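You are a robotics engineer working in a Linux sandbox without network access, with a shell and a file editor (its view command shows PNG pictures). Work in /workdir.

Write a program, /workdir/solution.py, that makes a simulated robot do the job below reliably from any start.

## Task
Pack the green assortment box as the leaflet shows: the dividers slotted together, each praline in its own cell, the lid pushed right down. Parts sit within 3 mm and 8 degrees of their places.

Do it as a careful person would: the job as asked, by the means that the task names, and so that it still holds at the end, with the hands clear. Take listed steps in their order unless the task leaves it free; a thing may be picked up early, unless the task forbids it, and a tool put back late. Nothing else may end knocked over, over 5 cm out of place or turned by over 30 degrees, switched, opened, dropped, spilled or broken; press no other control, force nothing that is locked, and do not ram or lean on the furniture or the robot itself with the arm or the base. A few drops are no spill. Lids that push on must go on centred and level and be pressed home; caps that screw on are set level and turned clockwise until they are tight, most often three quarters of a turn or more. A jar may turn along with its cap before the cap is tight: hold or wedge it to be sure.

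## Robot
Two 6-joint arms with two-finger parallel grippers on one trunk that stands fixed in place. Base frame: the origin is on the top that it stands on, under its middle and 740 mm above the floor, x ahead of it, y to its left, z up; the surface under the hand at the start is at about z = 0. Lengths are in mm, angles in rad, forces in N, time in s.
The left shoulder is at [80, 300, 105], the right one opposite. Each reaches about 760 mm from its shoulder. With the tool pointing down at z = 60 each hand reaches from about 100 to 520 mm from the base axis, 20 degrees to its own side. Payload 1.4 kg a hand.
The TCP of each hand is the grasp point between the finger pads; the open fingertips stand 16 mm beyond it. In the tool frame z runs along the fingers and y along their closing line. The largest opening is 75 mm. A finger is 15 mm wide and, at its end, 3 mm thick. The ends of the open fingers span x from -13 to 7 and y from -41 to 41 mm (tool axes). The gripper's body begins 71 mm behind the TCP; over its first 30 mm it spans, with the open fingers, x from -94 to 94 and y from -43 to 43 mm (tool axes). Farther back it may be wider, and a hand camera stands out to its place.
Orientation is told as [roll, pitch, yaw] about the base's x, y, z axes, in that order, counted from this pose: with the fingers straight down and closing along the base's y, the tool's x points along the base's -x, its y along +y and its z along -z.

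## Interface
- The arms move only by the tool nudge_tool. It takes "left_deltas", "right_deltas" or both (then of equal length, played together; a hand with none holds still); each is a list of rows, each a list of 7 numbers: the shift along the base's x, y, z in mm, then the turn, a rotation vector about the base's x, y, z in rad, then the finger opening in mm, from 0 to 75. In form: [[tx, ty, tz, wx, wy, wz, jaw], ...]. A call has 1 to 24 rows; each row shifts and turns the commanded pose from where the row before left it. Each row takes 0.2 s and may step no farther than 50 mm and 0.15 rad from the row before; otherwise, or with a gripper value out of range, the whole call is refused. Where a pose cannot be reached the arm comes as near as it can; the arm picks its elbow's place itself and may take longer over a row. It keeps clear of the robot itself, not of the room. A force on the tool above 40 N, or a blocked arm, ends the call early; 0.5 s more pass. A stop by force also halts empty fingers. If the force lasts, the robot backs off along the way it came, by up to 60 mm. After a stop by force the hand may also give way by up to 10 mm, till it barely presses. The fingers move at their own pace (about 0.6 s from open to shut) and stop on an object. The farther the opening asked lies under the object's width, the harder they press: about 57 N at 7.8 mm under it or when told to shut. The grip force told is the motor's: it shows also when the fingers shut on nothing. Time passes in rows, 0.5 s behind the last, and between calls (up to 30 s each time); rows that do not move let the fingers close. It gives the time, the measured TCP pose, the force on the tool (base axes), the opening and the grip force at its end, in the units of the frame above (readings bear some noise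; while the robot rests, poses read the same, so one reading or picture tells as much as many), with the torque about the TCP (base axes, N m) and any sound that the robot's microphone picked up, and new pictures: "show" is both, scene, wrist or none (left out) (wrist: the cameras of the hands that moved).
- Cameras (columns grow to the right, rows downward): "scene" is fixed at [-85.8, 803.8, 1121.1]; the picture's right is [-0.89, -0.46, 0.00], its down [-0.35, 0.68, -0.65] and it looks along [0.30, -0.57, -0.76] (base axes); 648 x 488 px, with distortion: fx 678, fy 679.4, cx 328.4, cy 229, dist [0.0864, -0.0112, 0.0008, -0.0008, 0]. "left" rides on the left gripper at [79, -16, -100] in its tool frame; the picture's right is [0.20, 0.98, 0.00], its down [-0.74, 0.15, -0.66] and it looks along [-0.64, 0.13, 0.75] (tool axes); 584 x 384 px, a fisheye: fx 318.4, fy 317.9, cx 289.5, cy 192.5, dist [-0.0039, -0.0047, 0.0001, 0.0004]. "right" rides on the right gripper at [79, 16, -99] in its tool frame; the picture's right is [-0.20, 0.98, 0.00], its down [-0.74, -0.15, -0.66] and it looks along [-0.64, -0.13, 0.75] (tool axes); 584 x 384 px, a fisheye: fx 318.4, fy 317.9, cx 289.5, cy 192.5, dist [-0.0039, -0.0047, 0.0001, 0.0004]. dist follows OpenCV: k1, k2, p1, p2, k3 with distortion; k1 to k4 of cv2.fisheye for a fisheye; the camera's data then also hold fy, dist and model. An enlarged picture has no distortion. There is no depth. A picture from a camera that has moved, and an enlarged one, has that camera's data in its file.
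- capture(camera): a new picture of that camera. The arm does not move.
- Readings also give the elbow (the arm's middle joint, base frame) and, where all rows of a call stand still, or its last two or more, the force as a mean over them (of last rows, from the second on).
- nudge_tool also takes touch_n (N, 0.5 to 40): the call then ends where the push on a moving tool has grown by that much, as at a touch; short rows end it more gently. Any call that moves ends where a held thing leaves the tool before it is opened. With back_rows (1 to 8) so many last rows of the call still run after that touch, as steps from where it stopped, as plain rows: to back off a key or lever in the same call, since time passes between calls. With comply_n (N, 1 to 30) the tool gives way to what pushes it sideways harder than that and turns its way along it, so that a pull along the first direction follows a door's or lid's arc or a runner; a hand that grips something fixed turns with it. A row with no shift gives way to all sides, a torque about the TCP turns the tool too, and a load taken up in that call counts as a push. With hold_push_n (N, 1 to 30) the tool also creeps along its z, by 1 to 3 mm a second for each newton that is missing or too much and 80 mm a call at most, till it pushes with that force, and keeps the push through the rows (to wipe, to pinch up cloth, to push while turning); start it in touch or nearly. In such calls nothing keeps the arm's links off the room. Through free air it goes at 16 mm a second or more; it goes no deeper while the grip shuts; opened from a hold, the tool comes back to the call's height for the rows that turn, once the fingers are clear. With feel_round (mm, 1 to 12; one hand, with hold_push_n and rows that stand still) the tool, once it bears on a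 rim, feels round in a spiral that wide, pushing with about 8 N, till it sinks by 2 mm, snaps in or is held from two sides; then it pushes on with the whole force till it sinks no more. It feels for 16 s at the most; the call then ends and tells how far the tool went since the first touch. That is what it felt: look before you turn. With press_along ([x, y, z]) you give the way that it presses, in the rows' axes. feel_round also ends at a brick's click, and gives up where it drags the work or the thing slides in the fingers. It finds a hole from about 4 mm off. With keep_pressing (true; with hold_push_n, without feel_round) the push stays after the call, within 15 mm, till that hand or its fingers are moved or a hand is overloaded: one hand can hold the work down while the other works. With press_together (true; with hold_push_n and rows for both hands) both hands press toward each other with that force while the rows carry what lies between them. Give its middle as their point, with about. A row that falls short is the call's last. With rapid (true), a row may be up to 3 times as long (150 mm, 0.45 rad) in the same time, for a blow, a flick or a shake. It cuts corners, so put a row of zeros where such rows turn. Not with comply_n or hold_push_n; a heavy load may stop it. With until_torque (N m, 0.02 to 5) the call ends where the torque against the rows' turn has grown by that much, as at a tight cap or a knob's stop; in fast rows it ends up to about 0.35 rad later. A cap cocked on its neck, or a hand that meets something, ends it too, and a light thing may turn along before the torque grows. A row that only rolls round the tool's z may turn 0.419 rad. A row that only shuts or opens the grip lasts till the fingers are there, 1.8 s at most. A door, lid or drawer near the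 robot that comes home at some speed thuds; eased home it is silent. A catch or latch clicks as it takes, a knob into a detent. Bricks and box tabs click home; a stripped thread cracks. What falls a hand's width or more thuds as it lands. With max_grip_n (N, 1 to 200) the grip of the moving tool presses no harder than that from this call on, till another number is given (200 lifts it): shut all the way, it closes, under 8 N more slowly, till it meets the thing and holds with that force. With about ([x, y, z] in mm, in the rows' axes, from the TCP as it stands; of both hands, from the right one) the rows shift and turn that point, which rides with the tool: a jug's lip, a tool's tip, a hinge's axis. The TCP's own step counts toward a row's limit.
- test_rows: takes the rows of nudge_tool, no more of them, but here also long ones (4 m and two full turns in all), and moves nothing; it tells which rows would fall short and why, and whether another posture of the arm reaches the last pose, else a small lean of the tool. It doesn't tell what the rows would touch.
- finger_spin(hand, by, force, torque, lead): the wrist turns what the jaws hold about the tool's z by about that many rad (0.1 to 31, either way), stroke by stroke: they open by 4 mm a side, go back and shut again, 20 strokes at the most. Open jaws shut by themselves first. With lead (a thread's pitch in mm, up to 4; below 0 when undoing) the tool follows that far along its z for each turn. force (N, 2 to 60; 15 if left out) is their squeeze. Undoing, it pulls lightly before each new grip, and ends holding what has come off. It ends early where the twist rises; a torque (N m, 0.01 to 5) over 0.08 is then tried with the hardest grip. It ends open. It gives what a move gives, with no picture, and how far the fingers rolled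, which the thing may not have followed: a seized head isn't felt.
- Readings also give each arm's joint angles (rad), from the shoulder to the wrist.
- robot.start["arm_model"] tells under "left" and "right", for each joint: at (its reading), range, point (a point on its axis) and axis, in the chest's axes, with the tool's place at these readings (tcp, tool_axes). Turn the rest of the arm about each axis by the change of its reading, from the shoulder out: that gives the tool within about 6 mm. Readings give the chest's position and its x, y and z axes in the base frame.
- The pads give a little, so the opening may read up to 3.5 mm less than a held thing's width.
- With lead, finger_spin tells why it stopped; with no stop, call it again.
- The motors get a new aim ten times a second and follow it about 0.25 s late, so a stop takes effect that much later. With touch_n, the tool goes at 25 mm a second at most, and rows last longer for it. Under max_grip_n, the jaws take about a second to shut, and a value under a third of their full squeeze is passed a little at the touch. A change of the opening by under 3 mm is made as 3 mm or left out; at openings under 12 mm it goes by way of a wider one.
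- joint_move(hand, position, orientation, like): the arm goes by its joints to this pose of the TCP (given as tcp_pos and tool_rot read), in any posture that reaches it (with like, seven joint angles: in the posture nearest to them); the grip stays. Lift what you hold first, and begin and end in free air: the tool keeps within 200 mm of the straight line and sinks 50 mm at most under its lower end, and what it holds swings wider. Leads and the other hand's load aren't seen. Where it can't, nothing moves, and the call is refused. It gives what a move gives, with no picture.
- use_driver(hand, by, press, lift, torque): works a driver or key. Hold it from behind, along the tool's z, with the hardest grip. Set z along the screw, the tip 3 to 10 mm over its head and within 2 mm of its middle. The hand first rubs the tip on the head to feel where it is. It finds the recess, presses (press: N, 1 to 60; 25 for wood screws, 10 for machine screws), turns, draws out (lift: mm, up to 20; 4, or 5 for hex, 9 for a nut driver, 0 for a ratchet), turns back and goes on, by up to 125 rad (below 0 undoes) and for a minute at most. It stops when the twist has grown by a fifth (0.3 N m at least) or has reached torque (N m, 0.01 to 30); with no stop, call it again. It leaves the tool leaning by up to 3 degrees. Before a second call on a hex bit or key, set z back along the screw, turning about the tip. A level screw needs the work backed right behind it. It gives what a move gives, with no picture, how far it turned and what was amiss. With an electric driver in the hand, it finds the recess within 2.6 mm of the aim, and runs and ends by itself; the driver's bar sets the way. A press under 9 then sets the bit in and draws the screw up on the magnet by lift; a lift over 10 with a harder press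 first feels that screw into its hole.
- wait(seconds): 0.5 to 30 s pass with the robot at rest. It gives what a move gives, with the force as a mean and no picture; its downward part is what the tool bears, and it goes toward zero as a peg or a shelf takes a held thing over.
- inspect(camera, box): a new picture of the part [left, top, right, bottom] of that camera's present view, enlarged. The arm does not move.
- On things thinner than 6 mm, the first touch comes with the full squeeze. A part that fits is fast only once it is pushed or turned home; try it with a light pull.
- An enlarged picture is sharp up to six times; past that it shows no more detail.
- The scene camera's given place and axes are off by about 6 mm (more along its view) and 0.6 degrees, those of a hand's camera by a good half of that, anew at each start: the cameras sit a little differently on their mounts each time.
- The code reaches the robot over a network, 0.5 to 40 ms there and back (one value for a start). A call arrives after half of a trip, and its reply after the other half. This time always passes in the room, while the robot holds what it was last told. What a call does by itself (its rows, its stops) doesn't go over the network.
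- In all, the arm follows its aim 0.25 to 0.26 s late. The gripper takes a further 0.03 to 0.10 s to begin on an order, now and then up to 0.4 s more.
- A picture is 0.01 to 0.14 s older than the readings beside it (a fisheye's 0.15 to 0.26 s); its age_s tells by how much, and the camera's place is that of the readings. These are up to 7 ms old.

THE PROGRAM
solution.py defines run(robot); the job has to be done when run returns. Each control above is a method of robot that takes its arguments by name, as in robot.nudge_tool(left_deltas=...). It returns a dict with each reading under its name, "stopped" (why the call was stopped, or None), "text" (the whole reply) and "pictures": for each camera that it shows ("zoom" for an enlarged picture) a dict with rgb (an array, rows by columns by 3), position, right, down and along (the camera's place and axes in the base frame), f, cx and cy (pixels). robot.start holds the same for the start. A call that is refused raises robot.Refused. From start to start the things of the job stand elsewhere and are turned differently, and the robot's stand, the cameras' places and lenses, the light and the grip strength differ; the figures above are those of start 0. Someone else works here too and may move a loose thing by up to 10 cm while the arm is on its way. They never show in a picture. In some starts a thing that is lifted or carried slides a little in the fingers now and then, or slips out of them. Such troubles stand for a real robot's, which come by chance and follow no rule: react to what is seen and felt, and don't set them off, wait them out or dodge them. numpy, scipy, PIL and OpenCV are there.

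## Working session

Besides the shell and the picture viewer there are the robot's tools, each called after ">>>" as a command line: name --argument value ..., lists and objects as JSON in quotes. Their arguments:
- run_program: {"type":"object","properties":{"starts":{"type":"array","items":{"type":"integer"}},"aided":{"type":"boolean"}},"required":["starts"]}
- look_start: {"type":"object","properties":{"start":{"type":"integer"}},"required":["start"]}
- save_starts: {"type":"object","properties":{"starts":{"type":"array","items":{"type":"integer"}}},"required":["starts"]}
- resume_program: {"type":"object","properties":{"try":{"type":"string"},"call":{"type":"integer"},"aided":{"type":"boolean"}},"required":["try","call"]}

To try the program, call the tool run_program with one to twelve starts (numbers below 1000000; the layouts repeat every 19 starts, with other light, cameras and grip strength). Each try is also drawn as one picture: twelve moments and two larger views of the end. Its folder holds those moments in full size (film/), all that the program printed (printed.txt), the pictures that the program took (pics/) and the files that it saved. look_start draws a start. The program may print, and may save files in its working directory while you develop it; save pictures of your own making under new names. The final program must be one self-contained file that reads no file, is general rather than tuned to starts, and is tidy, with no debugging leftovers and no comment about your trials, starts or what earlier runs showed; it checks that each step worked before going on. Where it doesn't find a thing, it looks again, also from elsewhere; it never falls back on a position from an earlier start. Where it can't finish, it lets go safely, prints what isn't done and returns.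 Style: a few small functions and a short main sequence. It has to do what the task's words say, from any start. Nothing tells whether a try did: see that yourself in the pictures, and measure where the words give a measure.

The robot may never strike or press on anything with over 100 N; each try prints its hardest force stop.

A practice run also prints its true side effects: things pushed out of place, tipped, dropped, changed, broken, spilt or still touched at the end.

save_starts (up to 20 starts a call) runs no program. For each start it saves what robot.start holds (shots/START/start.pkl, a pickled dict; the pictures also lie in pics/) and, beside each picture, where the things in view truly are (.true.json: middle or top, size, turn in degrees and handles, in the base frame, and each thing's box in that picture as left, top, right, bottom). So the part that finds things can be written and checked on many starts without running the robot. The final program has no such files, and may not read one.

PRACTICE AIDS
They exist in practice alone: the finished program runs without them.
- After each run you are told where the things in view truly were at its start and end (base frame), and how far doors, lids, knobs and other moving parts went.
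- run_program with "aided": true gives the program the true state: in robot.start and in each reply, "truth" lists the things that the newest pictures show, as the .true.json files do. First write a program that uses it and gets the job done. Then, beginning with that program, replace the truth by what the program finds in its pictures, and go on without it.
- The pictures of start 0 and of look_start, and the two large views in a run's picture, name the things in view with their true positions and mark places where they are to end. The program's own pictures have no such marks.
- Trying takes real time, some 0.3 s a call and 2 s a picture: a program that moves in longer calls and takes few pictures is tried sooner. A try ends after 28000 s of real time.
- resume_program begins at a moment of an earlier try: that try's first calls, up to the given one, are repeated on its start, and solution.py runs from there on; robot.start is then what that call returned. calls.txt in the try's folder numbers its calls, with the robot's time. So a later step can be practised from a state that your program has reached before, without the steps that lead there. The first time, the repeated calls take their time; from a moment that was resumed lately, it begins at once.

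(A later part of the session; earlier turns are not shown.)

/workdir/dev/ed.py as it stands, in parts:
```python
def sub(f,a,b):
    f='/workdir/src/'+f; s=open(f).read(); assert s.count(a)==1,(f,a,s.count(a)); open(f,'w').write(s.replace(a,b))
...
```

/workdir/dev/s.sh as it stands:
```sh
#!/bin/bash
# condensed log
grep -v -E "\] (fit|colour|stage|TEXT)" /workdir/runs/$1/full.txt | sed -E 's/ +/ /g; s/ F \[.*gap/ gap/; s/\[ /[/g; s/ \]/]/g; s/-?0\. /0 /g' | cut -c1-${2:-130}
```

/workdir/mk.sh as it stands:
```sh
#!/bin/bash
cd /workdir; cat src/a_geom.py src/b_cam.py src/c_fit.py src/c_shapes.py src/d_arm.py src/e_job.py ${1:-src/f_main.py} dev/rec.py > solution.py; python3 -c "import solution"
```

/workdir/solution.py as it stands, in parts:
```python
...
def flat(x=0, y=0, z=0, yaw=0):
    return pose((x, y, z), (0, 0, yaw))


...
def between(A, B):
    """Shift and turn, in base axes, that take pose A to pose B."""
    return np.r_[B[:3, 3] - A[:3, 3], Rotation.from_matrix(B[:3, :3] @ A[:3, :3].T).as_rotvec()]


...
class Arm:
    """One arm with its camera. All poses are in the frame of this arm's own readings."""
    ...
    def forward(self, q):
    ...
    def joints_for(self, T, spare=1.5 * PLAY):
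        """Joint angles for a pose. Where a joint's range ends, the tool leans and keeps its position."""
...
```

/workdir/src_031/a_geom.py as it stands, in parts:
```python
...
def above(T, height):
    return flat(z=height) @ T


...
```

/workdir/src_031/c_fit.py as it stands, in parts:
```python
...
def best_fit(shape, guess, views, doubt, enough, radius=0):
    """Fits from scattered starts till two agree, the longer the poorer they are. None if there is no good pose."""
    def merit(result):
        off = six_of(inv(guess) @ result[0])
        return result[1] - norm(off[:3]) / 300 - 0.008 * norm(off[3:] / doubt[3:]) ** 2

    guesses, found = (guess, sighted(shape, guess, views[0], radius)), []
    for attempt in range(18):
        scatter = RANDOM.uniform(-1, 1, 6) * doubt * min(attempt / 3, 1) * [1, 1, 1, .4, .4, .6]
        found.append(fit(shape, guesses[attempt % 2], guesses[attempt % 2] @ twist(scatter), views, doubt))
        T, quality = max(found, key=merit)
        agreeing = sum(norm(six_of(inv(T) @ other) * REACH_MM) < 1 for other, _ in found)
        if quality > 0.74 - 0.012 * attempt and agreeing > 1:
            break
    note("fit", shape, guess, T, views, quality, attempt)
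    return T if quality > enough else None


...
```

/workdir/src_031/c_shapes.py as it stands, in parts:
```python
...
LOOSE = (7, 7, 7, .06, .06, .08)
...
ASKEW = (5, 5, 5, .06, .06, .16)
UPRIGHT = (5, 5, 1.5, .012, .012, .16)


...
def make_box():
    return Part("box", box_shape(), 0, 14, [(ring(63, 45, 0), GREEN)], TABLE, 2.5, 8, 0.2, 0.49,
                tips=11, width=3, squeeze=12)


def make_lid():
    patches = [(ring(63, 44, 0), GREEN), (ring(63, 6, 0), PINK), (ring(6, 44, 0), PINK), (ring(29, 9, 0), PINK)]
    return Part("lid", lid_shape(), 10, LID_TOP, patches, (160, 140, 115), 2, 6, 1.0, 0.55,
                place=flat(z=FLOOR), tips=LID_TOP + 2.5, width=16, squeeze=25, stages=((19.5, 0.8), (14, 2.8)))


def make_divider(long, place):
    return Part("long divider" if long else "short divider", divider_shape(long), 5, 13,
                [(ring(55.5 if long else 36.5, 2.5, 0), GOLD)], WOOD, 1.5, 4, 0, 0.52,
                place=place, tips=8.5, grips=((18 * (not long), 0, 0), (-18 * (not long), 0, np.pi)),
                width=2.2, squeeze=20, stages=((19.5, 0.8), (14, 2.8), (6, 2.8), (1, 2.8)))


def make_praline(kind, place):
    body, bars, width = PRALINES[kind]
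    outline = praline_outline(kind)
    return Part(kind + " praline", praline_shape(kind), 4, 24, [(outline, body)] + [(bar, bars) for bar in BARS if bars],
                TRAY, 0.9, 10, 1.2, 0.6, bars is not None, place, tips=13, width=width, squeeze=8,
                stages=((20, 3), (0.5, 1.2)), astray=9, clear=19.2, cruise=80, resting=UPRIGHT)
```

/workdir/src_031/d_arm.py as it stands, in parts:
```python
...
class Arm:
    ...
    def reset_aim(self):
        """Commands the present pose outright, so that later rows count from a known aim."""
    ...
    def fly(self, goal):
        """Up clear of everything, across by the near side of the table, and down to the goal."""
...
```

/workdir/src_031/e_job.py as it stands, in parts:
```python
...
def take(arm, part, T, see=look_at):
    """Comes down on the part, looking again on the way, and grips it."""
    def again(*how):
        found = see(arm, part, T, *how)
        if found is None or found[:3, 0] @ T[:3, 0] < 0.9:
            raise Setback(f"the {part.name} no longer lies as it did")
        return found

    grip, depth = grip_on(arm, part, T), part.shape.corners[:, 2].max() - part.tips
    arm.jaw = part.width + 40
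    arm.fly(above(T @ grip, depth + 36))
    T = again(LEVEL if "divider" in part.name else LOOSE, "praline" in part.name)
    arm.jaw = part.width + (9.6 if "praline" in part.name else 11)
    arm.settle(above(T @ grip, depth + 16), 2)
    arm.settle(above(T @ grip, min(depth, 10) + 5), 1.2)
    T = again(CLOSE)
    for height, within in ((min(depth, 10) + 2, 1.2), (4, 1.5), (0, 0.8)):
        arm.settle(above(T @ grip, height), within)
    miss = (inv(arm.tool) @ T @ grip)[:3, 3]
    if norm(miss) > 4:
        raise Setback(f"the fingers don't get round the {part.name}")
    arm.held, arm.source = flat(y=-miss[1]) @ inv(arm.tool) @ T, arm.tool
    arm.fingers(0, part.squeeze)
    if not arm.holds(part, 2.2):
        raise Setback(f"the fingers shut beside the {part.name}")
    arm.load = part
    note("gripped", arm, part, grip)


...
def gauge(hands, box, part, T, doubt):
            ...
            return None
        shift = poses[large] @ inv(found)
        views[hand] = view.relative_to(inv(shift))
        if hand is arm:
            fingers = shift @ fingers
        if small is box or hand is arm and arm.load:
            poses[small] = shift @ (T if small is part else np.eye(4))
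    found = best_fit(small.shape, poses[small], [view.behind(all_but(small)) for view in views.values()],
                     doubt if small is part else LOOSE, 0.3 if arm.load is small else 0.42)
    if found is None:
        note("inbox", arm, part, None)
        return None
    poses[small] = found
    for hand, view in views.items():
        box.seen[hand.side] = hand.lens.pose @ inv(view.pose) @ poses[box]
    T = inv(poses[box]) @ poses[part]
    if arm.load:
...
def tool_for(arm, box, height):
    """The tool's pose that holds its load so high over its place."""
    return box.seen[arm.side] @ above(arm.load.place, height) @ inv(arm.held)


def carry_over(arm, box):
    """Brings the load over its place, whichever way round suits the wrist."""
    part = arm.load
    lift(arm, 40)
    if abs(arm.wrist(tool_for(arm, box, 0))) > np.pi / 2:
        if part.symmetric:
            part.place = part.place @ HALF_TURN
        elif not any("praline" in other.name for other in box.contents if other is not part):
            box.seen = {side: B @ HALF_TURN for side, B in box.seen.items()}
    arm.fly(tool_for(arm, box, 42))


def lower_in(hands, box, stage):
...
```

```bash
cd /workdir; python3 - <<'E'
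import sys; sys.path.insert(0,'dev')
from ed import *
sub('c_fit.py','''    return T if quality > enough else None''','''    return T if quality - norm(T[:3, 3] - guess[:3, 3]) / 300 > enough else None''')
sub('c_shapes.py','TABLE, 2.5, 8, 0.2, 0.49,','TABLE, 2.5, 8, 0.2, 0.4,')
sub('c_shapes.py','2, 6, 1.0, 0.55,','2, 6, 1.0, 0.5,')
sub('c_shapes.py','WOOD, 1.5, 4, 0, 0.52,','WOOD, 1.5, 4, 0, 0.5,')
sub('c_shapes.py','0.9, 10, 1.2, 0.6,','0.9, 10, 1.2, 0.58,')
sub('c_shapes.py','''UPRIGHT = (5, 5, 1.5, .012, .012, .16)''','''UPRIGHT = (5, 5, 1.5, .012, .012, .16)
STANDING = (5, 5, 1.5, .005, .005, .08)''')
sub('e_job.py','''doubt if small is part else LOOSE, 0.3 if arm.load is small else 0.42)''','''doubt if small is part else STANDING, 0.28 if arm.load is small else 0.4)''')
sub('e_job.py','''    arm.fly(above(T @ grip, depth + 36))
''','''    arm.fly(above(T @ grip, depth + 36))
    arm.reset_aim()
''')
sub('e_job.py','''    arm.fly(tool_for(arm, box, 42))
''','''    arm.fly(tool_for(arm, box, 42))
    arm.reset_aim()
''')
E
./mk.sh; grep -E "in box|fit" runs/023_start13/full.txt | tail -60 | cut -c1-170 | head -40
```

```text
[1258] fit 380 [317] q 0.86 (0.86 0.86) tries 2 d [ 0.4 -0.   0.2 -0.1 -0.   0. ] at [ 1.  0. 24.]
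[1258] fit 692 [316, 317] q 0.82 (0.81 0.83) tries 2 d [ 2.1  0.1 -3.6  0.   1.5  0.2] at [ 2.  0. -4.]
[1258] in box [-1.8  0.2 23.2 -0.  -1.6 -0.2] held [-2.9  0.3 50.4 -0.3 -3.4  0. ] F [0.8, -2.3, -0.2] gap 16.3
[1265] fit 380 [318] q 0.90 (0.93 0.87) tries 2 d [ 0.4 -0.1  0.1 -0.2 -0.5 -0.1] at [ 1.  0. 23.]
[1266] fit 380 [319] q 0.86 (0.84 0.88) tries 2 d [ 0.5 -0.2  0.5 -0.2 -0.6 -0.3] at [ 1. -0. 23.]
[1266] fit 692 [318, 319] q 0.84 (0.83 0.85) tries 2 d [-0.3 -0.4  1.4  0.  -1.5  0.1] at [-1. -0.  1.]
[1266] in box [ 1.6  0.3 17.7 -0.1  0.8 -0.3] held [-2.6  0.4 50.3 -0.5 -2.9  0.2] F [-0.2, -1.0, -0.5] gap 16.3
[1274] fit 380 [320] q 0.92 (0.94 0.90) tries 2 d [ 0.1  0.  -0.   0.  -0.1  0. ] at [ 0.  0. 24.]
[1275] fit 380 [321] q 0.83 (0.85 0.81) tries 2 d [-0.3  0.1 -0.8  0.1 -0.  -0. ] at [-0.  0. 23.]
[1275] fit 692 [320, 321] q 0.81 (0.77 0.85) tries 2 d [ 0.8 -0.1  4.  -0.2 -4.7  0.1] at [ 1. -0.  5.]
[1275] in box [ 0.7  0.4 14.5  0.3  4.7 -0.1] held [-2.5  0.4 50.4 -0.5 -2.8  0.2] F [-0.2, -0.1, -0.7] gap 16.3
[1287] fit 380 [322] q 0.87 (0.91 0.83) tries 2 d [ 0.2 -0.   0.  -0.  -0.4 -0. ] at [ 0.  0. 24.]
[1288] fit 380 [323] q 0.83 (0.87 0.80) tries 2 d [-0.3 -0.5 -1.7  0.1 -0.1  0.3] at [-0.  0. 22.]
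[1288] fit 692 [322, 323] q 0.89 (0.85 0.93) tries 2 d [-2.7 -0.9  1.6 -0.  -2.6  0.5] at [-3. -0.  3.]
[1288] in box [ 3.5  0.9 16.4  0.2  2.5 -0.2] held [-2.2  0.4 50.4 -0.5 -2.4  0.2] F [-0.4, 0.9, -1.1] gap 16.3
[1295] fit 380 [324] q 0.91 (0.95 0.88) tries 2 d [-0.5 -0.1  0.  -0.1  0.8  0.1] at [-0.  0. 24.]
[1296] fit 380 [325] q 0.75 (0.80 0.71) tries 2 d [-1.   0.4 -1.6 -0.  -0.  -0. ] at [-1.  0. 23.]
[1296] fit 692 [324, 325] q 0.88 (0.87 0.89) tries 2 d [-0.   0.2 -3.6  0.   2.7 -0.4] at [ 1. -0. -2.]
[1296] in box [-2.2  0.3 22.1  0.2 -2.5  0.4] held [-2.7  0.5 50.3 -0.6 -3.2  0.1] F [-1.0, 4.0, -2.3] gap 16.3
[1304] fit 380 [326] q 0.89 (0.93 0.86) tries 2 d [ 0.4  0.2  0.1  0.3 -0.5  0. ] at [ 0.  0. 23.]
[1305] fit 380 [327] q 0.91 (0.93 0.88) tries 2 d [ 0.6 -0.6  1.1  0.3  0.2  0.2] at [ 1. -1. 25.]
[1305] fit 692 [326, 327] q 0.85 (0.82 0.88) tries 4 d [-0.9  0.3 -0.1  0.2  0.7  0.3] at [-1.  1. -1.]
[1305] in box [ 1.2 -0.9 20.5  0.  -0.7 -0.2] held [-2.4  0.2 50.3 -0.3 -2.7  0.1] F [-0.4, 3.2, -2.3] gap 16.3
[1310] fit 380 [328] q 0.92 (0.94 0.90) tries 2 d [ 0.1  0.  -0.   0.  -0.2  0. ] at [-0. -0. 24.]
[1311] fit 380 [329] q 0.81 (0.85 0.77) tries 2 d [-0.4  0.6  0.4 -0.1 -0.1 -0.3] at [-1.  0. 24.]
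[1311] fit 692 [328, 329] q 0.88 (0.86 0.90) tries 2 d [-0.8 -0.2  0.  -0.3  0.5 -0.2] at [-1. -1. -0.]
[1311] in box [ 0.   0.5 20.   0.1 -0.6 -0. ] held [-2.3  0.2 50.3 -0.3 -2.5  0.1] F [0.8, -1.1, -1.1] gap 16.3
[1318] fit 380 [330] q 0.90 (0.94 0.87) tries 2 d [-0.6 -0.1  0.  -0.1  0.9 -0. ] at [-1. -0. 18.]
[1319] fit 380 [331] q 0.78 (0.82 0.75) tries 2 d [ 0.6  0.2 -0.2  0.1  0.7  0.2] at [ 0.  0. 18.]
[1319] fit 692 [330, 331] q 0.82 (0.82 0.82) tries 2 d [ 0.3  0.2 -0.3 -0.  -0.2  0.2] at [-0. -0. -0.]
[1319] in box [-0.  -0.1 14.1  0.1  1.  -0. ] held [-2.9  0.3 50.3 -0.4 -3.3  0.1] F [0.1, 0.3, -0.2] gap 16.3
[1333] fit 380 [332] q 0.91 (0.94 0.89) tries 2 d [ 5.   0.9  2.5  0.3 -3.5 -0. ] at [5. 1. 7.]
[1334] fit 380 [333] q 0.77 (0.81 0.73) tries 2 d [ 2.7  0.2  2.6  0.1 -3.  -0.3] at [3. 0. 7.]
[1334] fit 692 [332, 333] q 0.74 (0.73 0.75) tries 4 d [ 1.8  0.1  0.1  0.1 -0.4 -0.5] at [-1. -0. -2.]
[1336] fit 380 [334] q 0.92 (0.94 0.90) tries 2 d [ 1.1  0.4  0.8 -0.3 -0.3 -0.3] at [2. 0. 8.]
[1337] fit 380 [335] q 0.73 (0.79 0.68) tries 3 d [-0.4 -0.1  0.2 -0.1  0.   0. ] at [ 0. -0.  7.]
[1337] fit 692 [334, 335] q 0.72 (0.71 0.73) tries 3 d [ 0.  -0.   0.  -0.  -0.1 -0. ] at [ 0.  0. -0.]
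[1341] fit 380 [336] q 0.91 (0.93 0.90) tries 2 d [-3.4 -1.   0.1  0.1  0.5  0.1] at [-3. -1.  7.]
[1342] fit 380 [337] q 0.68 (0.76 0.59) tries 7 d [ 0.2  0.  -0.2  0.1 -0.  -0. ] at [1. 0. 7.]
[1342] fit 692 [336, 337] q 0.80 (0.78 0.81) tries 5 d [ 0.6  0.9 -1.2  0.7  0.6  0.8] at [ 0.  1. -1.]
```

>>> run_program --starts '[1,4,8,13,17,18,3,6]' --aided true

```text
start 1: the program ran to its end; ended at 739 s after 649 calls; force stops 0; side effects: none; picture: runs/032_start1/film.png
truly, at the start (base frame, mm): assortment box middle [268.0, 1.0, 11.0], turned 126.0 degrees; long divider middle [311.0, 286.0, 14.0], turned -106.0 degrees; short divider middle [234.0, 308.0, 14.0], turned -106.0 degrees; short divider middle [273.0, 297.0, 14.0], turned -106.0 degrees; dark praline middle [327.0, -233.0, 16.0], turned -72.0 degrees; white praline middle [272.0, -163.0, 16.0], turned -140.0 degrees; raspberry praline middle [316.0, -292.0, 16.0], turned -55.0 degrees; pistachio praline middle [251.0, -281.0, 16.0], turned -106.0 degrees; orange praline middle [337.0, -174.0, 16.0], turned -89.0 degrees; violet praline middle [262.0, -222.0, 16.0], turned -123.0 degrees; assortment box lid middle [425.0, 353.0, 32.0], turned 76.0 degrees; divider rack middle [306.0, 287.0, 5.0], turned -106.0 degrees; praline tray middle [294.0, -227.0, 4.0], turned -100.0 degrees; leaflet middle [546.0, -66.0, 133.0], turned -82.0 degrees; wall rack middle [141.0, 270.0, -182.0], turned -90.0 degrees; roof rack middle [141.0, -270.0, -182.0], turned -90.0 degrees
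truly, at the end (base frame, mm): assortment box middle [267.0, 6.0, 11.0], turned 126.0 degrees; long divider middle [267.0, 5.0, 13.0], turned 126.0 degrees; short divider middle [278.0, -10.0, 13.0], turned 36.0 degrees; short divider middle [256.0, 21.0, 13.0], turned 31.0 degrees; dark praline middle [274.0, -36.0, 16.0], turned 126.0 degrees; white praline middle [250.0, -5.0, 16.0], turned -53.0 degrees; raspberry praline middle [229.0, 25.0, 16.0], turned 126.0 degrees; pistachio praline middle [306.0, -14.0, 16.0], turned -54.0 degrees; orange praline middle [283.0, 17.0, 16.0], turned -54.0 degrees; violet praline middle [261.0, 48.0, 16.0], turned -54.0 degrees; assortment box lid middle [514.0, 326.0, 25.0], turned 74.0 degrees; divider rack middle [304.0, 288.0, 5.0], turned -106.0 degrees; praline tray middle [294.0, -227.0, 4.0], turned -100.0 degrees; leaflet middle [546.0, -66.0, 133.0], turned -82.0 degrees; wall rack middle [141.0, 270.0, -182.0], turned -90.0 degrees; roof rack middle [141.0, -270.0, -182.0], turned -90.0 degrees
Stopped, since the lid is nowhere to be seen. Not done: lid.

start 4: the program ran to its end; ended at 821 s after 754 calls; force stops 0; side effects: none; picture: runs/032_start4/film.png
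truly, at the start (base frame, mm): assortment box middle [229.0, -77.0, 11.0], turned -7.0 degrees; long divider middle [311.0, 195.0, 14.0], turned -90.0 degrees; short divider middle [231.0, 195.0, 14.0], turned -90.0 degrees; short divider middle [271.0, 195.0, 14.0], turned -90.0 degrees; dark praline middle [339.0, -295.0, 16.0], turned -62.0 degrees; white praline middle [273.0, -235.0, 16.0], turned -130.0 degrees; raspberry praline middle [339.0, -355.0, 16.0], turned -45.0 degrees; pistachio praline middle [273.0, -355.0, 16.0], turned -96.0 degrees; orange praline middle [339.0, -235.0, 16.0], turned -79.0 degrees; violet praline middle [273.0, -295.0, 16.0], turned -113.0 degrees; assortment box lid middle [372.0, 195.0, 35.0], turned -90.0 degrees; praline tray middle [306.0, -295.0, 4.0], turned -90.0 degrees; divider rack middle [306.0, 195.0, 5.0], turned -90.0 degrees; leaflet middle [557.0, -134.0, 133.0], turned -78.0 degrees
truly, at the end (base frame, mm): assortment box middle [204.0, -32.0, 11.0], turned -7.0 degrees; long divider middle [203.0, -32.0, 13.0], turned -7.0 degrees; short divider middle [223.0, -35.0, 13.0], turned -97.0 degrees; short divider middle [185.0, -30.0, 13.0], turned -97.0 degrees; dark praline middle [167.0, -9.0, 16.0], turned -6.0 degrees; white praline middle [206.0, -14.0, 16.0], turned 174.0 degrees; raspberry praline middle [244.0, -16.0, 16.0], turned -7.0 degrees; pistachio praline middle [163.0, -47.0, 16.0], turned -7.0 degrees; orange praline middle [202.0, -50.0, 16.0], turned 174.0 degrees; violet praline middle [238.0, -56.0, 16.0], turned 174.0 degrees; assortment box lid middle [204.0, -31.0, 29.0], turned -7.0 degrees; praline tray middle [306.0, -295.0, 4.0], turned -90.0 degrees; divider rack middle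 [308.0, 195.0, 5.0], turned -90.0 degrees; leaflet middle [557.0, -134.0, 133.0], turned -78.0 degrees
[299] RETRY the raspberry praline no longer lies as it did [ 334.9 -348.4   74.2]
Done: the box is packed and closed.

start 8: the program ran to its end; ended at 733 s after 687 calls; force stops 0; side effects: none; picture: runs/032_start8/film.png
truly, at the start (base frame, mm): assortment box middle [249.0, -59.0, 11.0], turned -148.0 degrees; long divider middle [248.0, 226.0, 14.0], turned -83.0 degrees; dark praline middle [274.0, -301.0, 16.0], turned -76.0 degrees; white praline middle [224.0, -227.0, 16.0], turned -144.0 degrees; raspberry praline middle [260.0, -359.0, 16.0], turned -59.0 degrees; pistachio praline middle [196.0, -343.0, 16.0], turned -110.0 degrees; orange praline middle [289.0, -242.0, 16.0], turned -93.0 degrees; violet praline middle [210.0, -285.0, 16.0], turned -127.0 degrees; assortment box lid middle [327.0, 260.0, 35.0], turned -72.0 degrees; praline tray middle [242.0, -293.0, 4.0], turned -104.0 degrees; divider rack middle [243.0, 226.0, 5.0], turned -83.0 degrees; leaflet middle [509.0, -78.0, 133.0], turned -99.0 degrees
truly, at the end (base frame, mm): assortment box middle [207.0, -40.0, 11.0], turned -147.0 degrees; long divider middle [206.0, -40.0, 13.0], turned -147.0 degrees; short divider middle [191.0, -51.0, 13.0], turned -57.0 degrees; short divider middle [223.0, -29.0, 13.0], turned -58.0 degrees; dark praline middle [164.0, -44.0, 16.0], turned 33.0 degrees; white praline middle [197.0, -25.0, 16.0], turned -149.0 degrees; raspberry praline middle [229.0, -2.0, 16.0], turned 33.0 degrees; pistachio praline middle [184.0, -77.0, 16.0], turned -147.0 degrees; orange praline middle [216.0, -56.0, 16.0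], turned 34.0 degrees; violet praline middle [248.0, -37.0, 16.0], turned -148.0 degrees; assortment box lid middle [206.0, -40.0, 29.0], turned -148.0 degrees; praline tray middle [242.0, -293.0, 4.0], turned -104.0 degrees; divider rack middle [243.0, 226.0, 5.0], turned -83.0 degrees; leaflet middle [509.0, -78.0, 133.0], turned -99.0 degrees
[484] RETRY the orange praline no longer lies as it did [ 282.6 -243.7   78.4]
Done: the box is packed and closed.

start 13: the program ran to its end; ended at 747 s after 701 calls; force stops 0; side effects: none; picture: runs/032_start13/film.png
truly, at the start (base frame, mm): assortment box middle [325.0, 13.0, 11.0], turned 78.0 degrees; long divider middle [314.0, 253.0, 14.0], turned -98.0 degrees; short divider middle [235.0, 264.0, 14.0], turned -98.0 degrees; short divider middle [275.0, 258.0, 14.0], turned -98.0 degrees; dark praline middle [333.0, -242.0, 16.0], turned -69.0 degrees; white praline middle [276.0, -174.0, 16.0], turned -137.0 degrees; raspberry praline middle [326.0, -301.0, 16.0], turned -52.0 degrees; pistachio praline middle [260.0, -293.0, 16.0], turned -103.0 degrees; orange praline middle [341.0, -182.0, 16.0], turned -86.0 degrees; violet praline middle [268.0, -233.0, 16.0], turned -120.0 degrees; assortment box lid middle [385.0, 175.0, 33.0], turned -84.0 degrees; divider rack middle [309.0, 254.0, 5.0], turned -98.0 degrees; praline tray middle [301.0, -237.0, 4.0], turned -97.0 degrees; leaflet middle [570.0, -76.0, 133.0], turned -93.0 degrees
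truly, at the end (base frame, mm): assortment box middle [194.0, 15.0, 11.0], turned 79.0 degrees; long divider middle [194.0, 15.0, 13.0], turned -101.0 degrees; short divider middle [191.0, -4.0, 13.0], turned -11.0 degrees; short divider middle [198.0, 35.0, 13.0], turned -12.0 degrees; white praline middle [176.0, 18.0, 16.0], turned -101.0 degrees; raspberry praline middle [182.0, 57.0, 16.0], turned 79.0 degrees; orange praline middle [213.0, 10.0, 16.0], turned -101.0 degrees; violet praline middle [220.0, 48.0, 16.0], turned -100.0 degrees; assortment box lid middle [194.0, 14.0, 29.0], turned -102.0 degrees; divider rack middle [308.0, 254.0, 5.0], turned -98.0 degrees; praline tray middle [301.0, -237.0, 4.0], turned -97.0 degrees; leaflet middle [570.0, -76.0, 133.0], turned -93.0 degrees
Done: the box is packed and closed.

start 17: the program ran to its end; ended at 714 s after 650 calls; force stops 0; side effects: none; picture: runs/032_start17/film.png
truly, at the start (base frame, mm): assortment box middle [218.0, 38.0, 11.0], turned -129.0 degrees; long divider middle [296.0, 260.0, 14.0], turned -114.0 degrees; short divider middle [223.0, 293.0, 14.0], turned -114.0 degrees; short divider middle [260.0, 277.0, 14.0], turned -114.0 degrees; dark praline middle [335.0, -254.0, 16.0], turned -64.0 degrees; white praline middle [271.0, -192.0, 16.0], turned -132.0 degrees; raspberry praline middle [332.0, -314.0, 16.0], turned -47.0 degrees; pistachio praline middle [267.0, -312.0, 16.0], turned -98.0 degrees; orange praline middle [337.0, -195.0, 16.0], turned -81.0 degrees; violet praline middle [269.0, -252.0, 16.0], turned -115.0 degrees; assortment box lid middle [352.0, 235.0, 35.0], turned -114.0 degrees; divider rack middle [292.0, 262.0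, 5.0], turned -114.0 degrees; praline tray middle [302.0, -253.0, 4.0], turned -92.0 degrees; leaflet middle [557.0, -84.0, 133.0], turned -93.0 degrees
truly, at the end (base frame, mm): assortment box middle [218.0, 38.0, 11.0], turned -130.0 degrees; long divider middle [218.0, 39.0, 13.0], turned 50.0 degrees; short divider middle [206.0, 24.0, 13.0], turned 140.0 degrees; short divider middle [230.0, 54.0, 13.0], turned 141.0 degrees; dark praline middle [179.0, 20.0, 16.0], turned 51.0 degrees; white praline middle [203.0, 50.0, 16.0], turned -129.0 degrees; raspberry praline middle [227.0, 79.0, 16.0], turned 52.0 degrees; pistachio praline middle [208.0, -4.0, 16.0], turned -130.0 degrees; orange praline middle [233.0, 25.0, 16.0], turned -132.0 degrees; violet praline middle [257.0, 55.0, 16.0], turned -130.0 degrees; assortment box lid middle [218.0, 38.0, 29.0], turned 50.0 degrees; divider rack middle [294.0, 261.0, 5.0], turned -114.0 degrees; praline tray middle [302.0, -253.0, 4.0], turned -92.0 degrees; leaflet middle [557.0, -84.0, 133.0], turned -93.0 degrees
Done: the box is packed and closed.

start 18: the program ran to its end; ended at 887 s after 756 calls; force stops 0; side effects: none; picture: runs/032_start18/film.png
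truly, at the start (base frame, mm): assortment box middle [292.0, -5.0, 11.0], turned -129.0 degrees; long divider middle [295.0, 292.0, 14.0], turned -96.0 degrees; short divider middle [215.0, 301.0, 14.0], turned -96.0 degrees; short divider middle [255.0, 296.0, 14.0], turned -96.0 degrees; dark praline middle [339.0, -245.0, 16.0], turned -62.0 degrees; white praline middle [273.0, -185.0, 16.0], turned -130.0 degrees; raspberry praline middle [339.0, -305.0, 16.0], turned -45.0 degrees; pistachio praline middle [273.0, -305.0, 16.0], turned -96.0 degrees; orange praline middle [339.0, -185.0, 16.0], turned -79.0 degrees; violet praline middle [273.0, -245.0, 16.0], turned -113.0 degrees; assortment box lid middle [401.0, 371.0, 30.0], turned 144.0 degrees; divider rack middle [290.0, 293.0, 5.0], turned -96.0 degrees; praline tray middle [306.0, -245.0, 4.0], turned -90.0 degrees; leaflet middle [521.0, -62.0, 133.0], turned -85.0 degrees
truly, at the end (base frame, mm): assortment box middle [210.0, -8.0, 11.0], turned -130.0 degrees; long divider middle [210.0, -8.0, 13.0], turned 50.0 degrees; short divider middle [198.0, -22.0, 13.0], turned 140.0 degrees; short divider middle [222.0, 7.0, 13.0], turned 140.0 degrees; dark praline middle [172.0, -25.0, 16.0], turned 52.0 degrees; white praline middle [195.0, 6.0, 16.0], turned -129.0 degrees; raspberry praline middle [220.0, 34.0, 16.0], turned 52.0 degrees; pistachio praline middle [200.0, -50.0, 16.0], turned -129.0 degrees; orange praline middle [224.0, -19.0, 16.0], turned -129.0 degrees; violet praline middle [248.0, 9.0, 16.0], turned -130.0 degrees; assortment box lid middle [209.0, -8.0, 29.0], turned 50.0 degrees; divider rack middle [291.0, 292.0, 5.0], turned -96.0 degrees; praline tray middle [306.0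, -245.0, 4.0], turned -90.0 degrees; leaflet middle [521.0, -62.0, 133.0], turned -85.0 degrees
Done: the box is packed and closed.

start 3: the program ran to its end; ended at 806 s after 739 calls; force stops 0; side effects: none; picture: runs/032_start3/film.png
truly, at the start (base frame, mm): assortment box middle [278.0, -2.0, 11.0], turned -70.0 degrees; long divider middle [283.0, 239.0, 14.0], turned -73.0 degrees; short divider middle [206.0, 217.0, 14.0], turned -73.0 degrees; short divider middle [245.0, 228.0, 14.0], turned -73.0 degrees; dark praline middle [333.0, -239.0, 16.0], turned -68.0 degrees; white praline middle [273.0, -173.0, 16.0], turned -136.0 degrees; raspberry praline middle [327.0, -299.0, 16.0], turned -51.0 degrees; pistachio praline middle [261.0, -293.0, 16.0], turned -102.0 degrees; orange praline middle [339.0, -180.0, 16.0], turned -85.0 degrees; violet praline middle [268.0, -233.0, 16.0], turned -119.0 degrees; assortment box lid middle [342.0, 257.0, 35.0], turned -73.0 degrees; praline tray middle [300.0, -236.0, 4.0], turned -96.0 degrees; divider rack middle [278.0, 238.0, 5.0], turned -73.0 degrees; leaflet middle [524.0, -21.0, 133.0], turned -90.0 degrees; roof rack middle [141.0, -270.0, -182.0], turned -90.0 degrees
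truly, at the end (base frame, mm): assortment box middle [275.0, 0.0, 11.0], turned -70.0 degrees; long divider middle [275.0, 0.0, 13.0], turned -70.0 degrees; short divider middle [281.0, -17.0, 13.0], turned 20.0 degrees; short divider middle [268.0, 18.0, 13.0], turned 20.0 degrees; dark praline middle [271.0, -44.0, 16.0], turned 111.0 degrees; white praline middle [257.0, -7.0, 16.0], turned -69.0 degrees; raspberry praline middle [244.0, 28.0, 16.0], turned 112.0 degrees; pistachio praline middle [306.0, -28.0, 16.0], turned -70.0 degrees; orange praline middle [294.0, 6.0, 16.0], turned -71.0 degrees; violet praline middle [280.0, 42.0, 16.0], turned -69.0 degrees; assortment box lid middle [275.0, 0.0, 29.0], turned -70.0 degrees; divider rack middle [279.0, 238.0, 5.0], turned -73.0 degrees; praline tray middle [300.0, -236.0, 4.0], turned -96.0 degrees; roof rack middle [141.0, -270.0, -182.0], turned -90.0 degrees; leaflet middle [524.0, -21.0, 133.0], turned -90.0 degrees
Done: the box is packed and closed.

start 6: the program ran to its end; ended at 723 s after 643 calls; force stops 0; side effects: none; picture: runs/032_start6/film.png
truly, at the start (base frame, mm): assortment box middle [319.0, 54.0, 11.0], turned 150.0 degrees; long divider middle [280.0, 304.0, 14.0], turned -118.0 degrees; short divider middle [210.0, 342.0, 14.0], turned -118.0 degrees; short divider middle [245.0, 323.0, 14.0], turned -118.0 degrees; dark praline middle [340.0, -174.0, 16.0], turned -64.0 degrees; white praline middle [276.0, -112.0, 16.0], turned -132.0 degrees; raspberry praline middle [338.0, -234.0, 16.0], turned -47.0 degrees; pistachio praline middle [272.0, -232.0, 16.0], turned -98.0 degrees; orange praline middle [342.0, -114.0, 16.0], turned -81.0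 degrees; violet praline middle [274.0, -172.0, 16.0], turned -115.0 degrees; assortment box lid middle [334.0, 275.0, 35.0], turned -118.0 degrees; divider rack middle [276.0, 306.0, 5.0], turned -118.0 degrees; praline tray middle [307.0, -173.0, 4.0], turned -92.0 degrees; leaflet middle [552.0, 120.0, 133.0], turned -96.0 degrees
truly, at the end (base frame, mm): assortment box middle [207.0, 45.0, 11.0], turned 151.0 degrees; long divider middle [207.0, 45.0, 13.0], turned 151.0 degrees; short divider middle [224.0, 36.0, 13.0], turned 61.0 degrees; short divider middle [190.0, 54.0, 13.0], turned 61.0 degrees; dark praline middle [231.0, 10.0, 16.0], turned 151.0 degrees; white praline middle [198.0, 29.0, 16.0], turned -29.0 degrees; raspberry praline middle [163.0, 48.0, 16.0], turned 149.0 degrees; pistachio praline middle [249.0, 43.0, 16.0], turned -29.0 degrees; orange praline middle [216.0, 62.0, 16.0], turned -29.0 degrees; violet praline middle [184.0, 80.0, 16.0], turned -29.0 degrees; assortment box lid middle [207.0, 45.0, 29.0], turned 151.0 degrees; divider rack middle [274.0, 307.0, 5.0], turned -118.0 degrees; praline tray middle [307.0, -173.0, 4.0], turned -92.0 degrees; leaflet middle [552.0, 120.0, 133.0], turned -96.0 degrees
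Done: the box is packed and closed.
```

```bash
cd /workdir; ls runs/032_start1 runs/032_start1/film; dev/s.sh 032_start1 150 | tail -30
```

```text
runs/032_start1:
calls.txt
film
film.png
fits.pkl
full.txt
log.pkl
pics
printed.txt
solution.py

runs/032_start1/film:
00_0s.png
01_38s.png
02_63s.png
03_98s.png
04_124s.png
05_178s.png
06_226s.png
07_318s.png
08_396s.png
09_548s.png
10_642s.png
11_739s.png
[454] gripped pistachio praline gap 23.9 F 6.8 held err [0.6 0 0 0 0 0.1]
[460] in box [0.5 5.3 43.2 0 -1.8 -0.2] held [0.7 0 27.4 0.4 -1.1 -0.5] gap 23.9
[465] in box [-1.9 -0.2 20.5 0.5 1.4 0.2] held [1.4 0.1 27.4 0 0.3 -0.5] gap 23.9
[471] in box [0.8 -0.4 6.3 0.1 -0.7 0.1] held [0.4 -0.1 28.2 -0.1 -0.5 -0.7] gap 23.9
[478] FINAL pistachio praline [-1. -0.4 -0.4 0 0 -0.2] held [0.4 -0.1 28.2 -0.1 -0.5 -0.7] gap 74.4
[478] STEP orange praline
[500] gripped orange praline gap 23.9 F 5.6 held err [0.5 0 0.3 0 0 0.1]
[506] in box [2. 1.7 43.6 -0.2 -0.6 -0.6] held [-0.9 0.4 28.5 -0.3 -0.2 -0.2] gap 23.9
[514] in box [0.1 -0.7 20.7 -0.1 0 -0.2] held [-0.9 0.4 28.4 -0.1 -0.1 -0.] gap 23.9
[525] in box [-1.1 1.1 5.2 0.2 0.3 -0.2] held [-0.8 0.4 28.4 -0.1 0 -0.] gap 23.9
[528] in box [-0.3 0 6.8 0.1 0.2 -0.3] held [-0.8 0.4 28.3 -0.1 0.1 0.] gap 23.9
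[535] FINAL orange praline [-0.1 -0.5 -0.3 0 0 -0.1] held [-0.8 0.4 28.3 -0.1 0.1 0.] gap 74.7
[535] STEP violet praline
[560] gripped violet praline gap 21.1 F 7.4 held err [0.7 0 0.1 0 0 0.3]
[566] in box [2.1 -1.6 42.8 0.2 -1. -1.3] held [-1.4 0.3 30.2 -1. -0.6 0.1] gap 21.1
[574] in box [0.7 0.6 19.1 -0.7 0.7 -0.5] held [-1.2 0.3 30.2 -0.1 0.1 0.7] gap 21.1
[585] in box [-1. -0.5 6.5 -0.4 0.2 -0.3] held [-1. 0.3 30 0.1 0.4 0.9] gap 21.1
[592] FINAL violet praline [-1. -0.7 0.2 -0.2 0 0.9] held [-1. 0.3 30 0.1 0.4 0.9] gap 74.4
[592] STEP raspberry praline
[595] FINAL raspberry praline [-0.6 0.5 0.2 0.3 0.4 0.3] held [-1. 0.3 30 0.1 0.4 0.9] gap 74.4
[595] STEP white praline
[598] FINAL white praline [0.7 0.8 -0.2 0 0 0.9] held [-1. 0.3 30 0.1 0.4 0.9] gap 74.4
[598] STEP dark praline
[601] FINAL dark praline [0 0.3 -0.2 -0.3 -0.2 0.9] held [-1. 0.3 30 0.1 0.4 0.9] gap 74.4
[601] STEP pistachio praline
[604] FINAL pistachio praline [-1.1 -0.4 -0.4 0 0 -0.3] held [-1. 0.3 30 0.1 0.4 0.9] gap 74.4
[604] STEP orange praline
[607] FINAL orange praline [-0.2 -0.5 -0.3 0 0.1 -0.1] held [-1. 0.3 30 0.1 0.4 0.9] gap 74.4
[607] STEP lid
Stopped, since the lid is nowhere to be seen. Not done: lid.
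```

View /workdir/runs/032_start1/film.png

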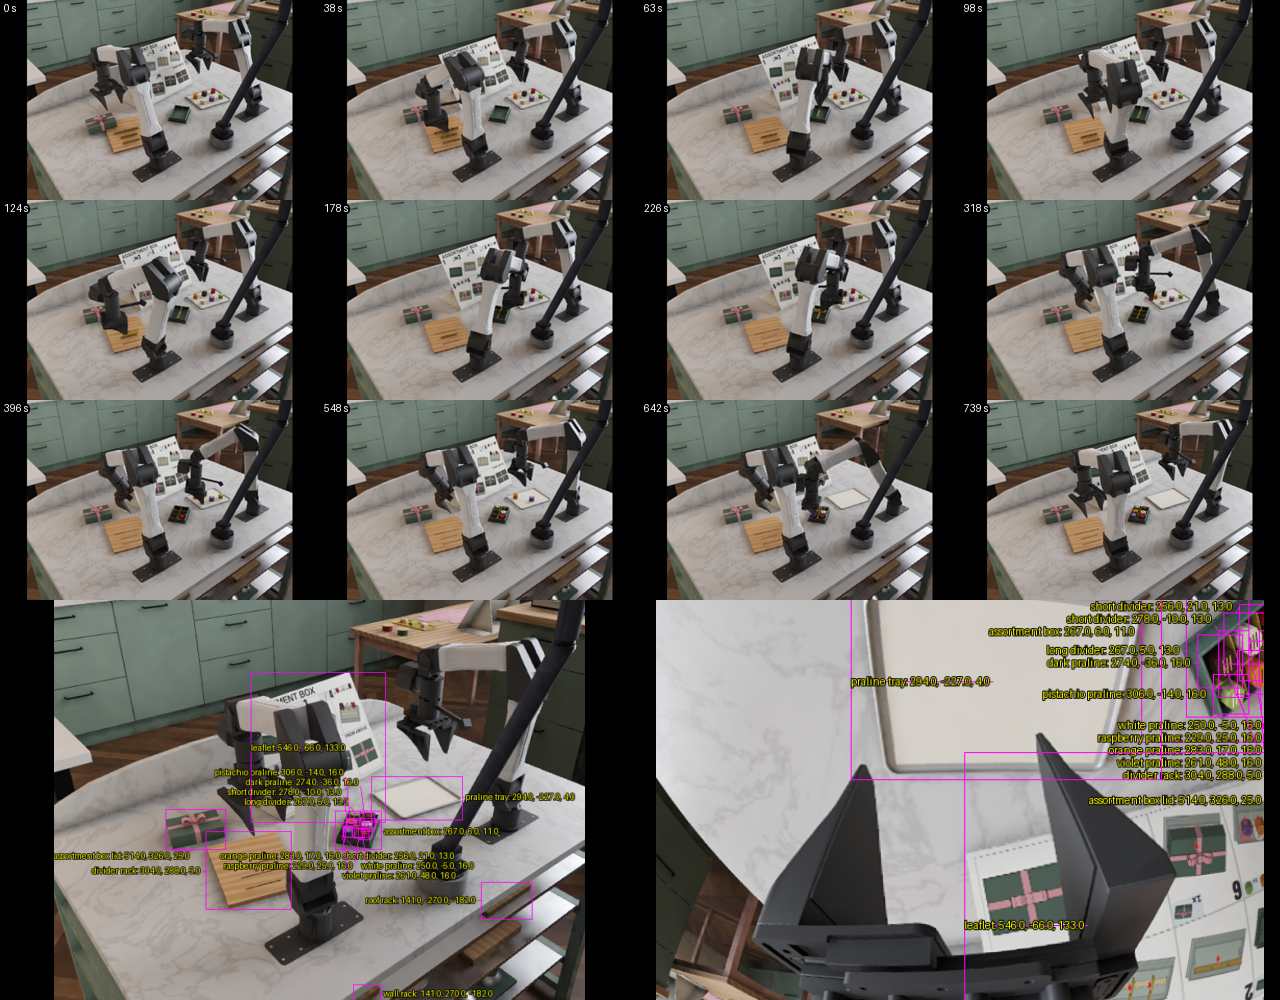

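```bash
cd /workdir; cat > dev/reach.py <<'E'
import sys,pickle; sys.path.insert(0,'/workdir')
import solution as s, numpy as np
log=pickle.load(open('runs/032_start1/log.pkl','rb'))
class R: start=log[0][2]
a=s.Arm(R,'left')
print(a.limits, a.home)
for z in (30,50,70,90,112,130,150):
    row=[]
    for r in (380,400,420,440,460,480,500,520):
        T=s.flat(80+r,300,z)@s.DOWN
        q=a.joints_for(T); F=a.forward(q)[0]; d=s.between(F,T)
        row.append('%4.1f/%4.1f'%(np.linalg.norm(d[:3]),np.degrees(np.linalg.norm(d[3:]))))
    print(z,*row)
for t in log[0][2]['truth']: print(t)
E
python3 dev/reach.py; grep -E "\[(6[0-9][0-9])\] fit" runs/032_start1/full.txt | tail -12 | cut -c1-150; dev/s.sh 032_start1 150 | head -40
```

```text
[[-2.58 -1.53  0.04 -1.53  0.04 -2.05]
 [ 3.01  2.05  3.05  1.53  3.1   2.05]] [0.01 0.43 1.34 1.37 1.55 0.02]
30  0.0/ 0.0  0.0/ 0.0  0.0/ 0.0  0.0/ 0.4 43.4/13.8  0.6/ 8.5 28.3/ 9.5 39.2/10.5
50  0.0/ 0.0  0.0/ 0.0  0.0/ 0.0  0.1/ 2.4  0.4/ 6.2  0.7/10.2 30.2/11.2 38.9/12.4
70  0.0/ 0.0  0.0/ 0.0  0.1/ 1.3  0.3/ 4.7  0.5/ 8.2  0.8/12.2 32.5/12.9 39.4/14.3
90  0.0/ 0.0  0.0/ 0.8  0.2/ 3.8  0.4/ 7.0 49.5/20.6  0.9/14.3 35.0/14.8 40.6/16.2
112  0.1/ 1.3  0.2/ 3.9  0.4/ 6.8  0.6/ 9.8  0.8/13.2 23.0/18.7 28.7/18.6 42.7/18.3
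130  0.2/ 4.0  0.4/ 6.6  0.5/ 9.3  0.7/12.2  0.9/15.5  1.2/19.1 40.0/18.7 44.9/20.0
150  0.4/ 7.2  0.5/ 9.6  0.7/12.2  0.9/15.1  1.1/18.2  1.4/21.7 34.8/22.3 48.0/21.9
{'name': 'assortment box', 'centre': [268.0, 1.0, 11.0], 'size': [127.0, 89.0, 21.0], 'yaw': 126.0, 'tilt': 0, 'foot_top_z': [0.0, 21.0]}
{'name': 'long divider', 'centre': [311.0, 286.0, 14.0], 'size': [111.0, 2.0, 17.0], 'yaw': -106.0, 'tilt': 0, 'foot_top_z': [5.0, 22.0]}
{'name': 'short divider', 'centre': [234.0, 308.0, 14.0], 'size': [73.0, 2.0, 17.0], 'yaw': -106.0, 'tilt': 0, 'foot_top_z': [5.0, 22.0]}
{'name': 'short divider', 'centre': [273.0, 297.0, 14.0], 'size': [73.0, 2.0, 17.0], 'yaw': -106.0, 'tilt': 0, 'foot_top_z': [5.0, 22.0]}
{'name': 'dark praline', 'centre': [327.0, -233.0, 16.0], 'size': [24.0, 24.0, 24.0], 'yaw': -72.0, 'tilt': 0, 'foot_top_z': [4.0, 28.0]}
{'name': 'white praline', 'centre': [272.0, -163.0, 16.0], 'size': [27.0, 27.0, 24.0], 'yaw': -140.0, 'tilt': 0, 'foot_top_z': [4.0, 28.0]}
{'name': 'raspberry praline', 'centre': [316.0, -292.0, 16.0], 'size': [26.0, 24.0, 24.0], 'yaw': -55.0, 'tilt': 0, 'foot_top_z': [4.0, 28.0]}
{'name': 'pistachio praline', 'centre': [251.0, -281.0, 16.0], 'size': [28.0, 24.0, 24.0], 'yaw': -106.0, 'tilt': 0, 'foot_top_z': [4.0, 28.0]}
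{'name': 'orange praline', 'centre': [337.0, -174.0, 16.0], 'size': [26.0, 26.0, 24.0], 'yaw': -89.0, 'tilt': 0, 'foot_top_z': [4.0, 28.0]}
{'name': 'violet praline', 'centre': [262.0, -222.0, 16.0], 'size': [29.0, 23.0, 24.0], 'yaw': -123.0, 'tilt': 0, 'foot_top_z': [4.0, 28.0]}
{'name': 'assortment box lid', 'centre': [425.0, 353.0, 32.0], 'size': [126.0, 88.0, 50.0], 'yaw': 76.0, 'tilt': 5, 'foot_top_z': [0.0, 64.0]}
{'name': 'divider rack', 'centre': [306.0, 287.0, 5.0], 'size': [170.0, 220.0, 10.0], 'yaw': -106.0, 'tilt': 0, 'foot_top_z': [0.0, 10.0]}
{'name': 'praline tray', 'centre': [294.0, -227.0, 4.0], 'size': [200.0, 160.0, 8.0], 'yaw': -100.0, 'tilt': 0, 'foot_top_z': [0.0, 8.0]}
{'name': 'leaflet', 'centre': [546.0, -66.0, 133.0], 'size': [420.0, 193.0, 265.0], 'yaw': -82.0, 'tilt': 0, 'foot_top_z': [0.0, 265.0]}
{'name': 'wall rack', 'centre': [141.0, 270.0, -182.0], 'size': [170.0, 300.0, 16.0], 'yaw': -90.0, 'tilt': 0, 'foot_top_z': [-190.0, -174.0]}
{'name': 'roof rack', 'centre': [141.0, -270.0, -182.0], 'size': [180.0, 300.0, 16.0], 'yaw': -90.0, 'tilt': 0, 'foot_top_z': [-190.0, -174.0]}
[601] fit 692 [144] q 0.80 (0.74 0.86) tries 2 d [-0.  0. -0. -0.  0.  0.] at [-0.  0. -0.]
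[601] fit 274 [143, 144] q 0.82 (0.87 0.77) tries 2 d [ 0.   0.3 -0.2 -0.3 -0.2  0.9] at [-38.  19.   4.]
[603] fit 692 [145] q 0.83 (0.75 0.91) tries 2 d [-1.3 -0.2  0.4  0.   0.  -0.3] at [-1. -0.  0.]
[604] fit 692 [146] q 0.79 (0.73 0.85) tries 2 d [ 0.  0. -0.  0. -0. -0.] at [ 0.  0. -0.]
[604] fit 246 [145, 146] q 0.72 (0.80 0.63) tries 4 d [-1.1 -0.4 -0.4 -0.   0.  -0.3] at [-39. -19.   4.]
[606] fit 692 [147] q 0.83 (0.71 0.95) tries 2 d [ 0.7  1.   0.5 -0.1 -0.1 -0.1] at [1. 1. 1.]
[607] fit 692 [148] q 0.77 (0.73 0.81) tries 2 d [ 0. -0.  0. -0.  0. -0.] at [ 0. -0.  0.]
[607] fit 354 [147, 148] q 0.83 (0.87 0.80) tries 2 d [-0.2 -0.5 -0.3 -0.   0.1 -0.1] at [ -0. -20.   4.]
[614] fit 692 [150] q 0.74 (0.59 0.90) tries 2 d [ 3.2 -0.7  1.8 -2.7 -0.8 -2.9] at [277.  13.   2.]
[617] fit 692 [151] q 0.85 (0.80 0.90) tries 5 d [ 1.  12.5 -1.   4.1  0.1 -0.2] at [266.   7.   0.]
[623] fit 380 [154] q 0.25 (0.20 0.30) tries 18 d [ 12.4 -12.   -1.5   4.3  -0.6  -0.8] at [415. 356.   9.]
[627] fit 380 [156] q 0.70 (0.80 0.59) tries 5 d [  9.6 -13.3 -14.5   2.1  -2.3   0.7] at [510. 333.  -4.]
[4] STEP long divider
[36] gripped long divider gap 1.6 F 21.2 held err [-0.6 0 -0.1 0 0 -0.1]
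[43] in box [-0.4 5.5 47. 0 0.1 1.] held [1.2 0.1 24.5 0.1 0.1 0.] gap 1.6
[56] in box [-0.2 2.1 20.1 0.1 -0.3 0.1] held [1. 0.1 24.5 0 0 0.] gap 1.6
[65] in box [-0.4 0.1 18.6 0 0.2 0.] held [1.1 0.1 24.5 -0.1 0 0.] gap 1.6
[72] in box [0.3 0.1 14.8 0 -0.1 0.] held [1.1 0.1 24.5 -0.1 0.1 0.] gap 1.6
[81] in box [0.3 0.3 5.6 0.1 0.2 -0.1] held [1. 0 24.4 0 0.1 0.1] gap 1.6
[85] in box [0.4 0.3 1.2 0.2 -0.1 -0.1] held [1. 0 24.3 0 0 0.1] gap 1.6
[93] FINAL long divider [0.3 0.4 -0.1 -0.1 0 -0.] held [1. 0 24.3 0 0 0.1] gap 74.7
[93] STEP short divider
[118] gripped short divider gap 1.2 F 50.2 held err [-0.3 -0.1 -0.4 -0.1 0 0.2]
[126] in box [1.3 -3.2 38.5 -0.4 -1.3 0.6] held [18.5 0.2 24.2 -0.2 -1.1 0.] gap 1.6
[133] in box [-0.3 -1. 18.7 -0.2 0 -0.1] held [18.5 0.1 24.1 -0.2 -1.1 0.] gap 1.6
[143] in box [0.7 0.3 19.2 0.1 -0.1 -0.2] held [18.5 0.2 24.1 -0.4 -1.1 -0.] gap 1.6
[155] in box [-0.2 -0.6 13.6 -0.3 0.1 0.2] held [18.6 0.1 24.1 -0.2 -1.1 0.] gap 1.6
[161] in box [0.1 1. 7.3 0.5 -0.1 0.3] held [18.5 0.2 24.2 -0.3 -1.1 -0.1] gap 1.6
[170] in box [0.6 0.4 0.1 0.1 0 0.1] held [18.3 0.2 24.2 -0.7 -1.3 0.1] gap 1.6
[179] FINAL short divider [1. 0.8 0 -0.3 0.1 0.2] held [18.3 0.2 24.2 -0.7 -1.3 0.1] gap 75.0
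[179] STEP short divider
[202] gripped short divider gap 1.6 F 21.2 held err [0.1 0 0 0.1 0 0.2]
[210] in box [-0.6 -4.4 36. -1. -0.4 1.1] held [19.2 0.2 22.5 -0.3 -0.3 0.] gap 1.6
[217] in box [-0.7 0 19.2 0.2 -0.2 0.] held [19.2 0.2 22.6 -0.3 -0.3 0.] gap 1.6
[227] in box [0.4 0.8 14.5 0.3 0 0.] held [19.2 0.2 22.5 -0.4 -0.2 0.] gap 1.6
[233] in box [-0.1 -0.6 5.6 0 0 0.4] held [19.1 0.2 22.5 -0.4 -0.3 0.] gap 1.6
[237] in box [0.1 -0.4 0.4 -0.3 0.2 0.2] held [19. 0.1 22.6 -0.3 -0.2 -0.] gap 1.6
[246] FINAL short divider [-0.1 -0.1 -0.1 0.2 -0.1 0.1] held [19. 0.1 22.6 -0.3 -0.2 -0.] gap 74.7
[246] STEP raspberry praline
[280] gripped raspberry praline gap 22.0 F 7.8 held err [0.3 0 0 0.1 -0.1 0.2]
[287] in box [1.6 0 41.7 -1.1 0.8 -2.1] held [-0.9 -0.5 30.9 0.9 0.4 0.4] gap 22.0
[295] in box [-0.2 0.5 20 -0.3 -0.7 -0.6] held [-1. -0.6 31. 1.1 -0.2 1.2] gap 22.0
[306] in box [-0.5 -0.1 3.2 -0.2 -0.6 -0.5] held [-0.9 -0.5 32.3 1.2 -0.8 1.5] gap 22.0
[313] FINAL raspberry praline [-0.6 0.5 0.3 0.3 0.4 0.3] held [-0.9 -0.5 32.3 1.2 -0.8 1.5] gap 75.0
[313] STEP white praline
[351] gripped white praline gap 24.5 F 9.5 held err [-1.1 0 0 0 0.1 0.3]
[357] in box [0.8 2. 42.1 0.5 -0.5 -2.2] held [0.2 -0.1 29.3 -0.3 -0.5 0.8] gap 24.5
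[364] in box [0 1. 20.1 -0.5 0.3 -0.5] held [0.3 -0.2 29.4 -0.1 0 1.2] gap 24.5
[372] in box [0.7 0.6 4.8 -0.1 0 -0.3] held [0.2 -0.2 29.6 -0.1 0 1.6] gap 24.5
[379] FINAL white praline [0.7 0.8 -0.2 0 0 1.] held [0.2 -0.2 29.6 -0.1 0 1.6] gap 74.7
[379] STEP dark praline
[400] gripped dark praline gap 22.0 F 7.0 held err [0.3 0 0.1 0 0 0.]
```

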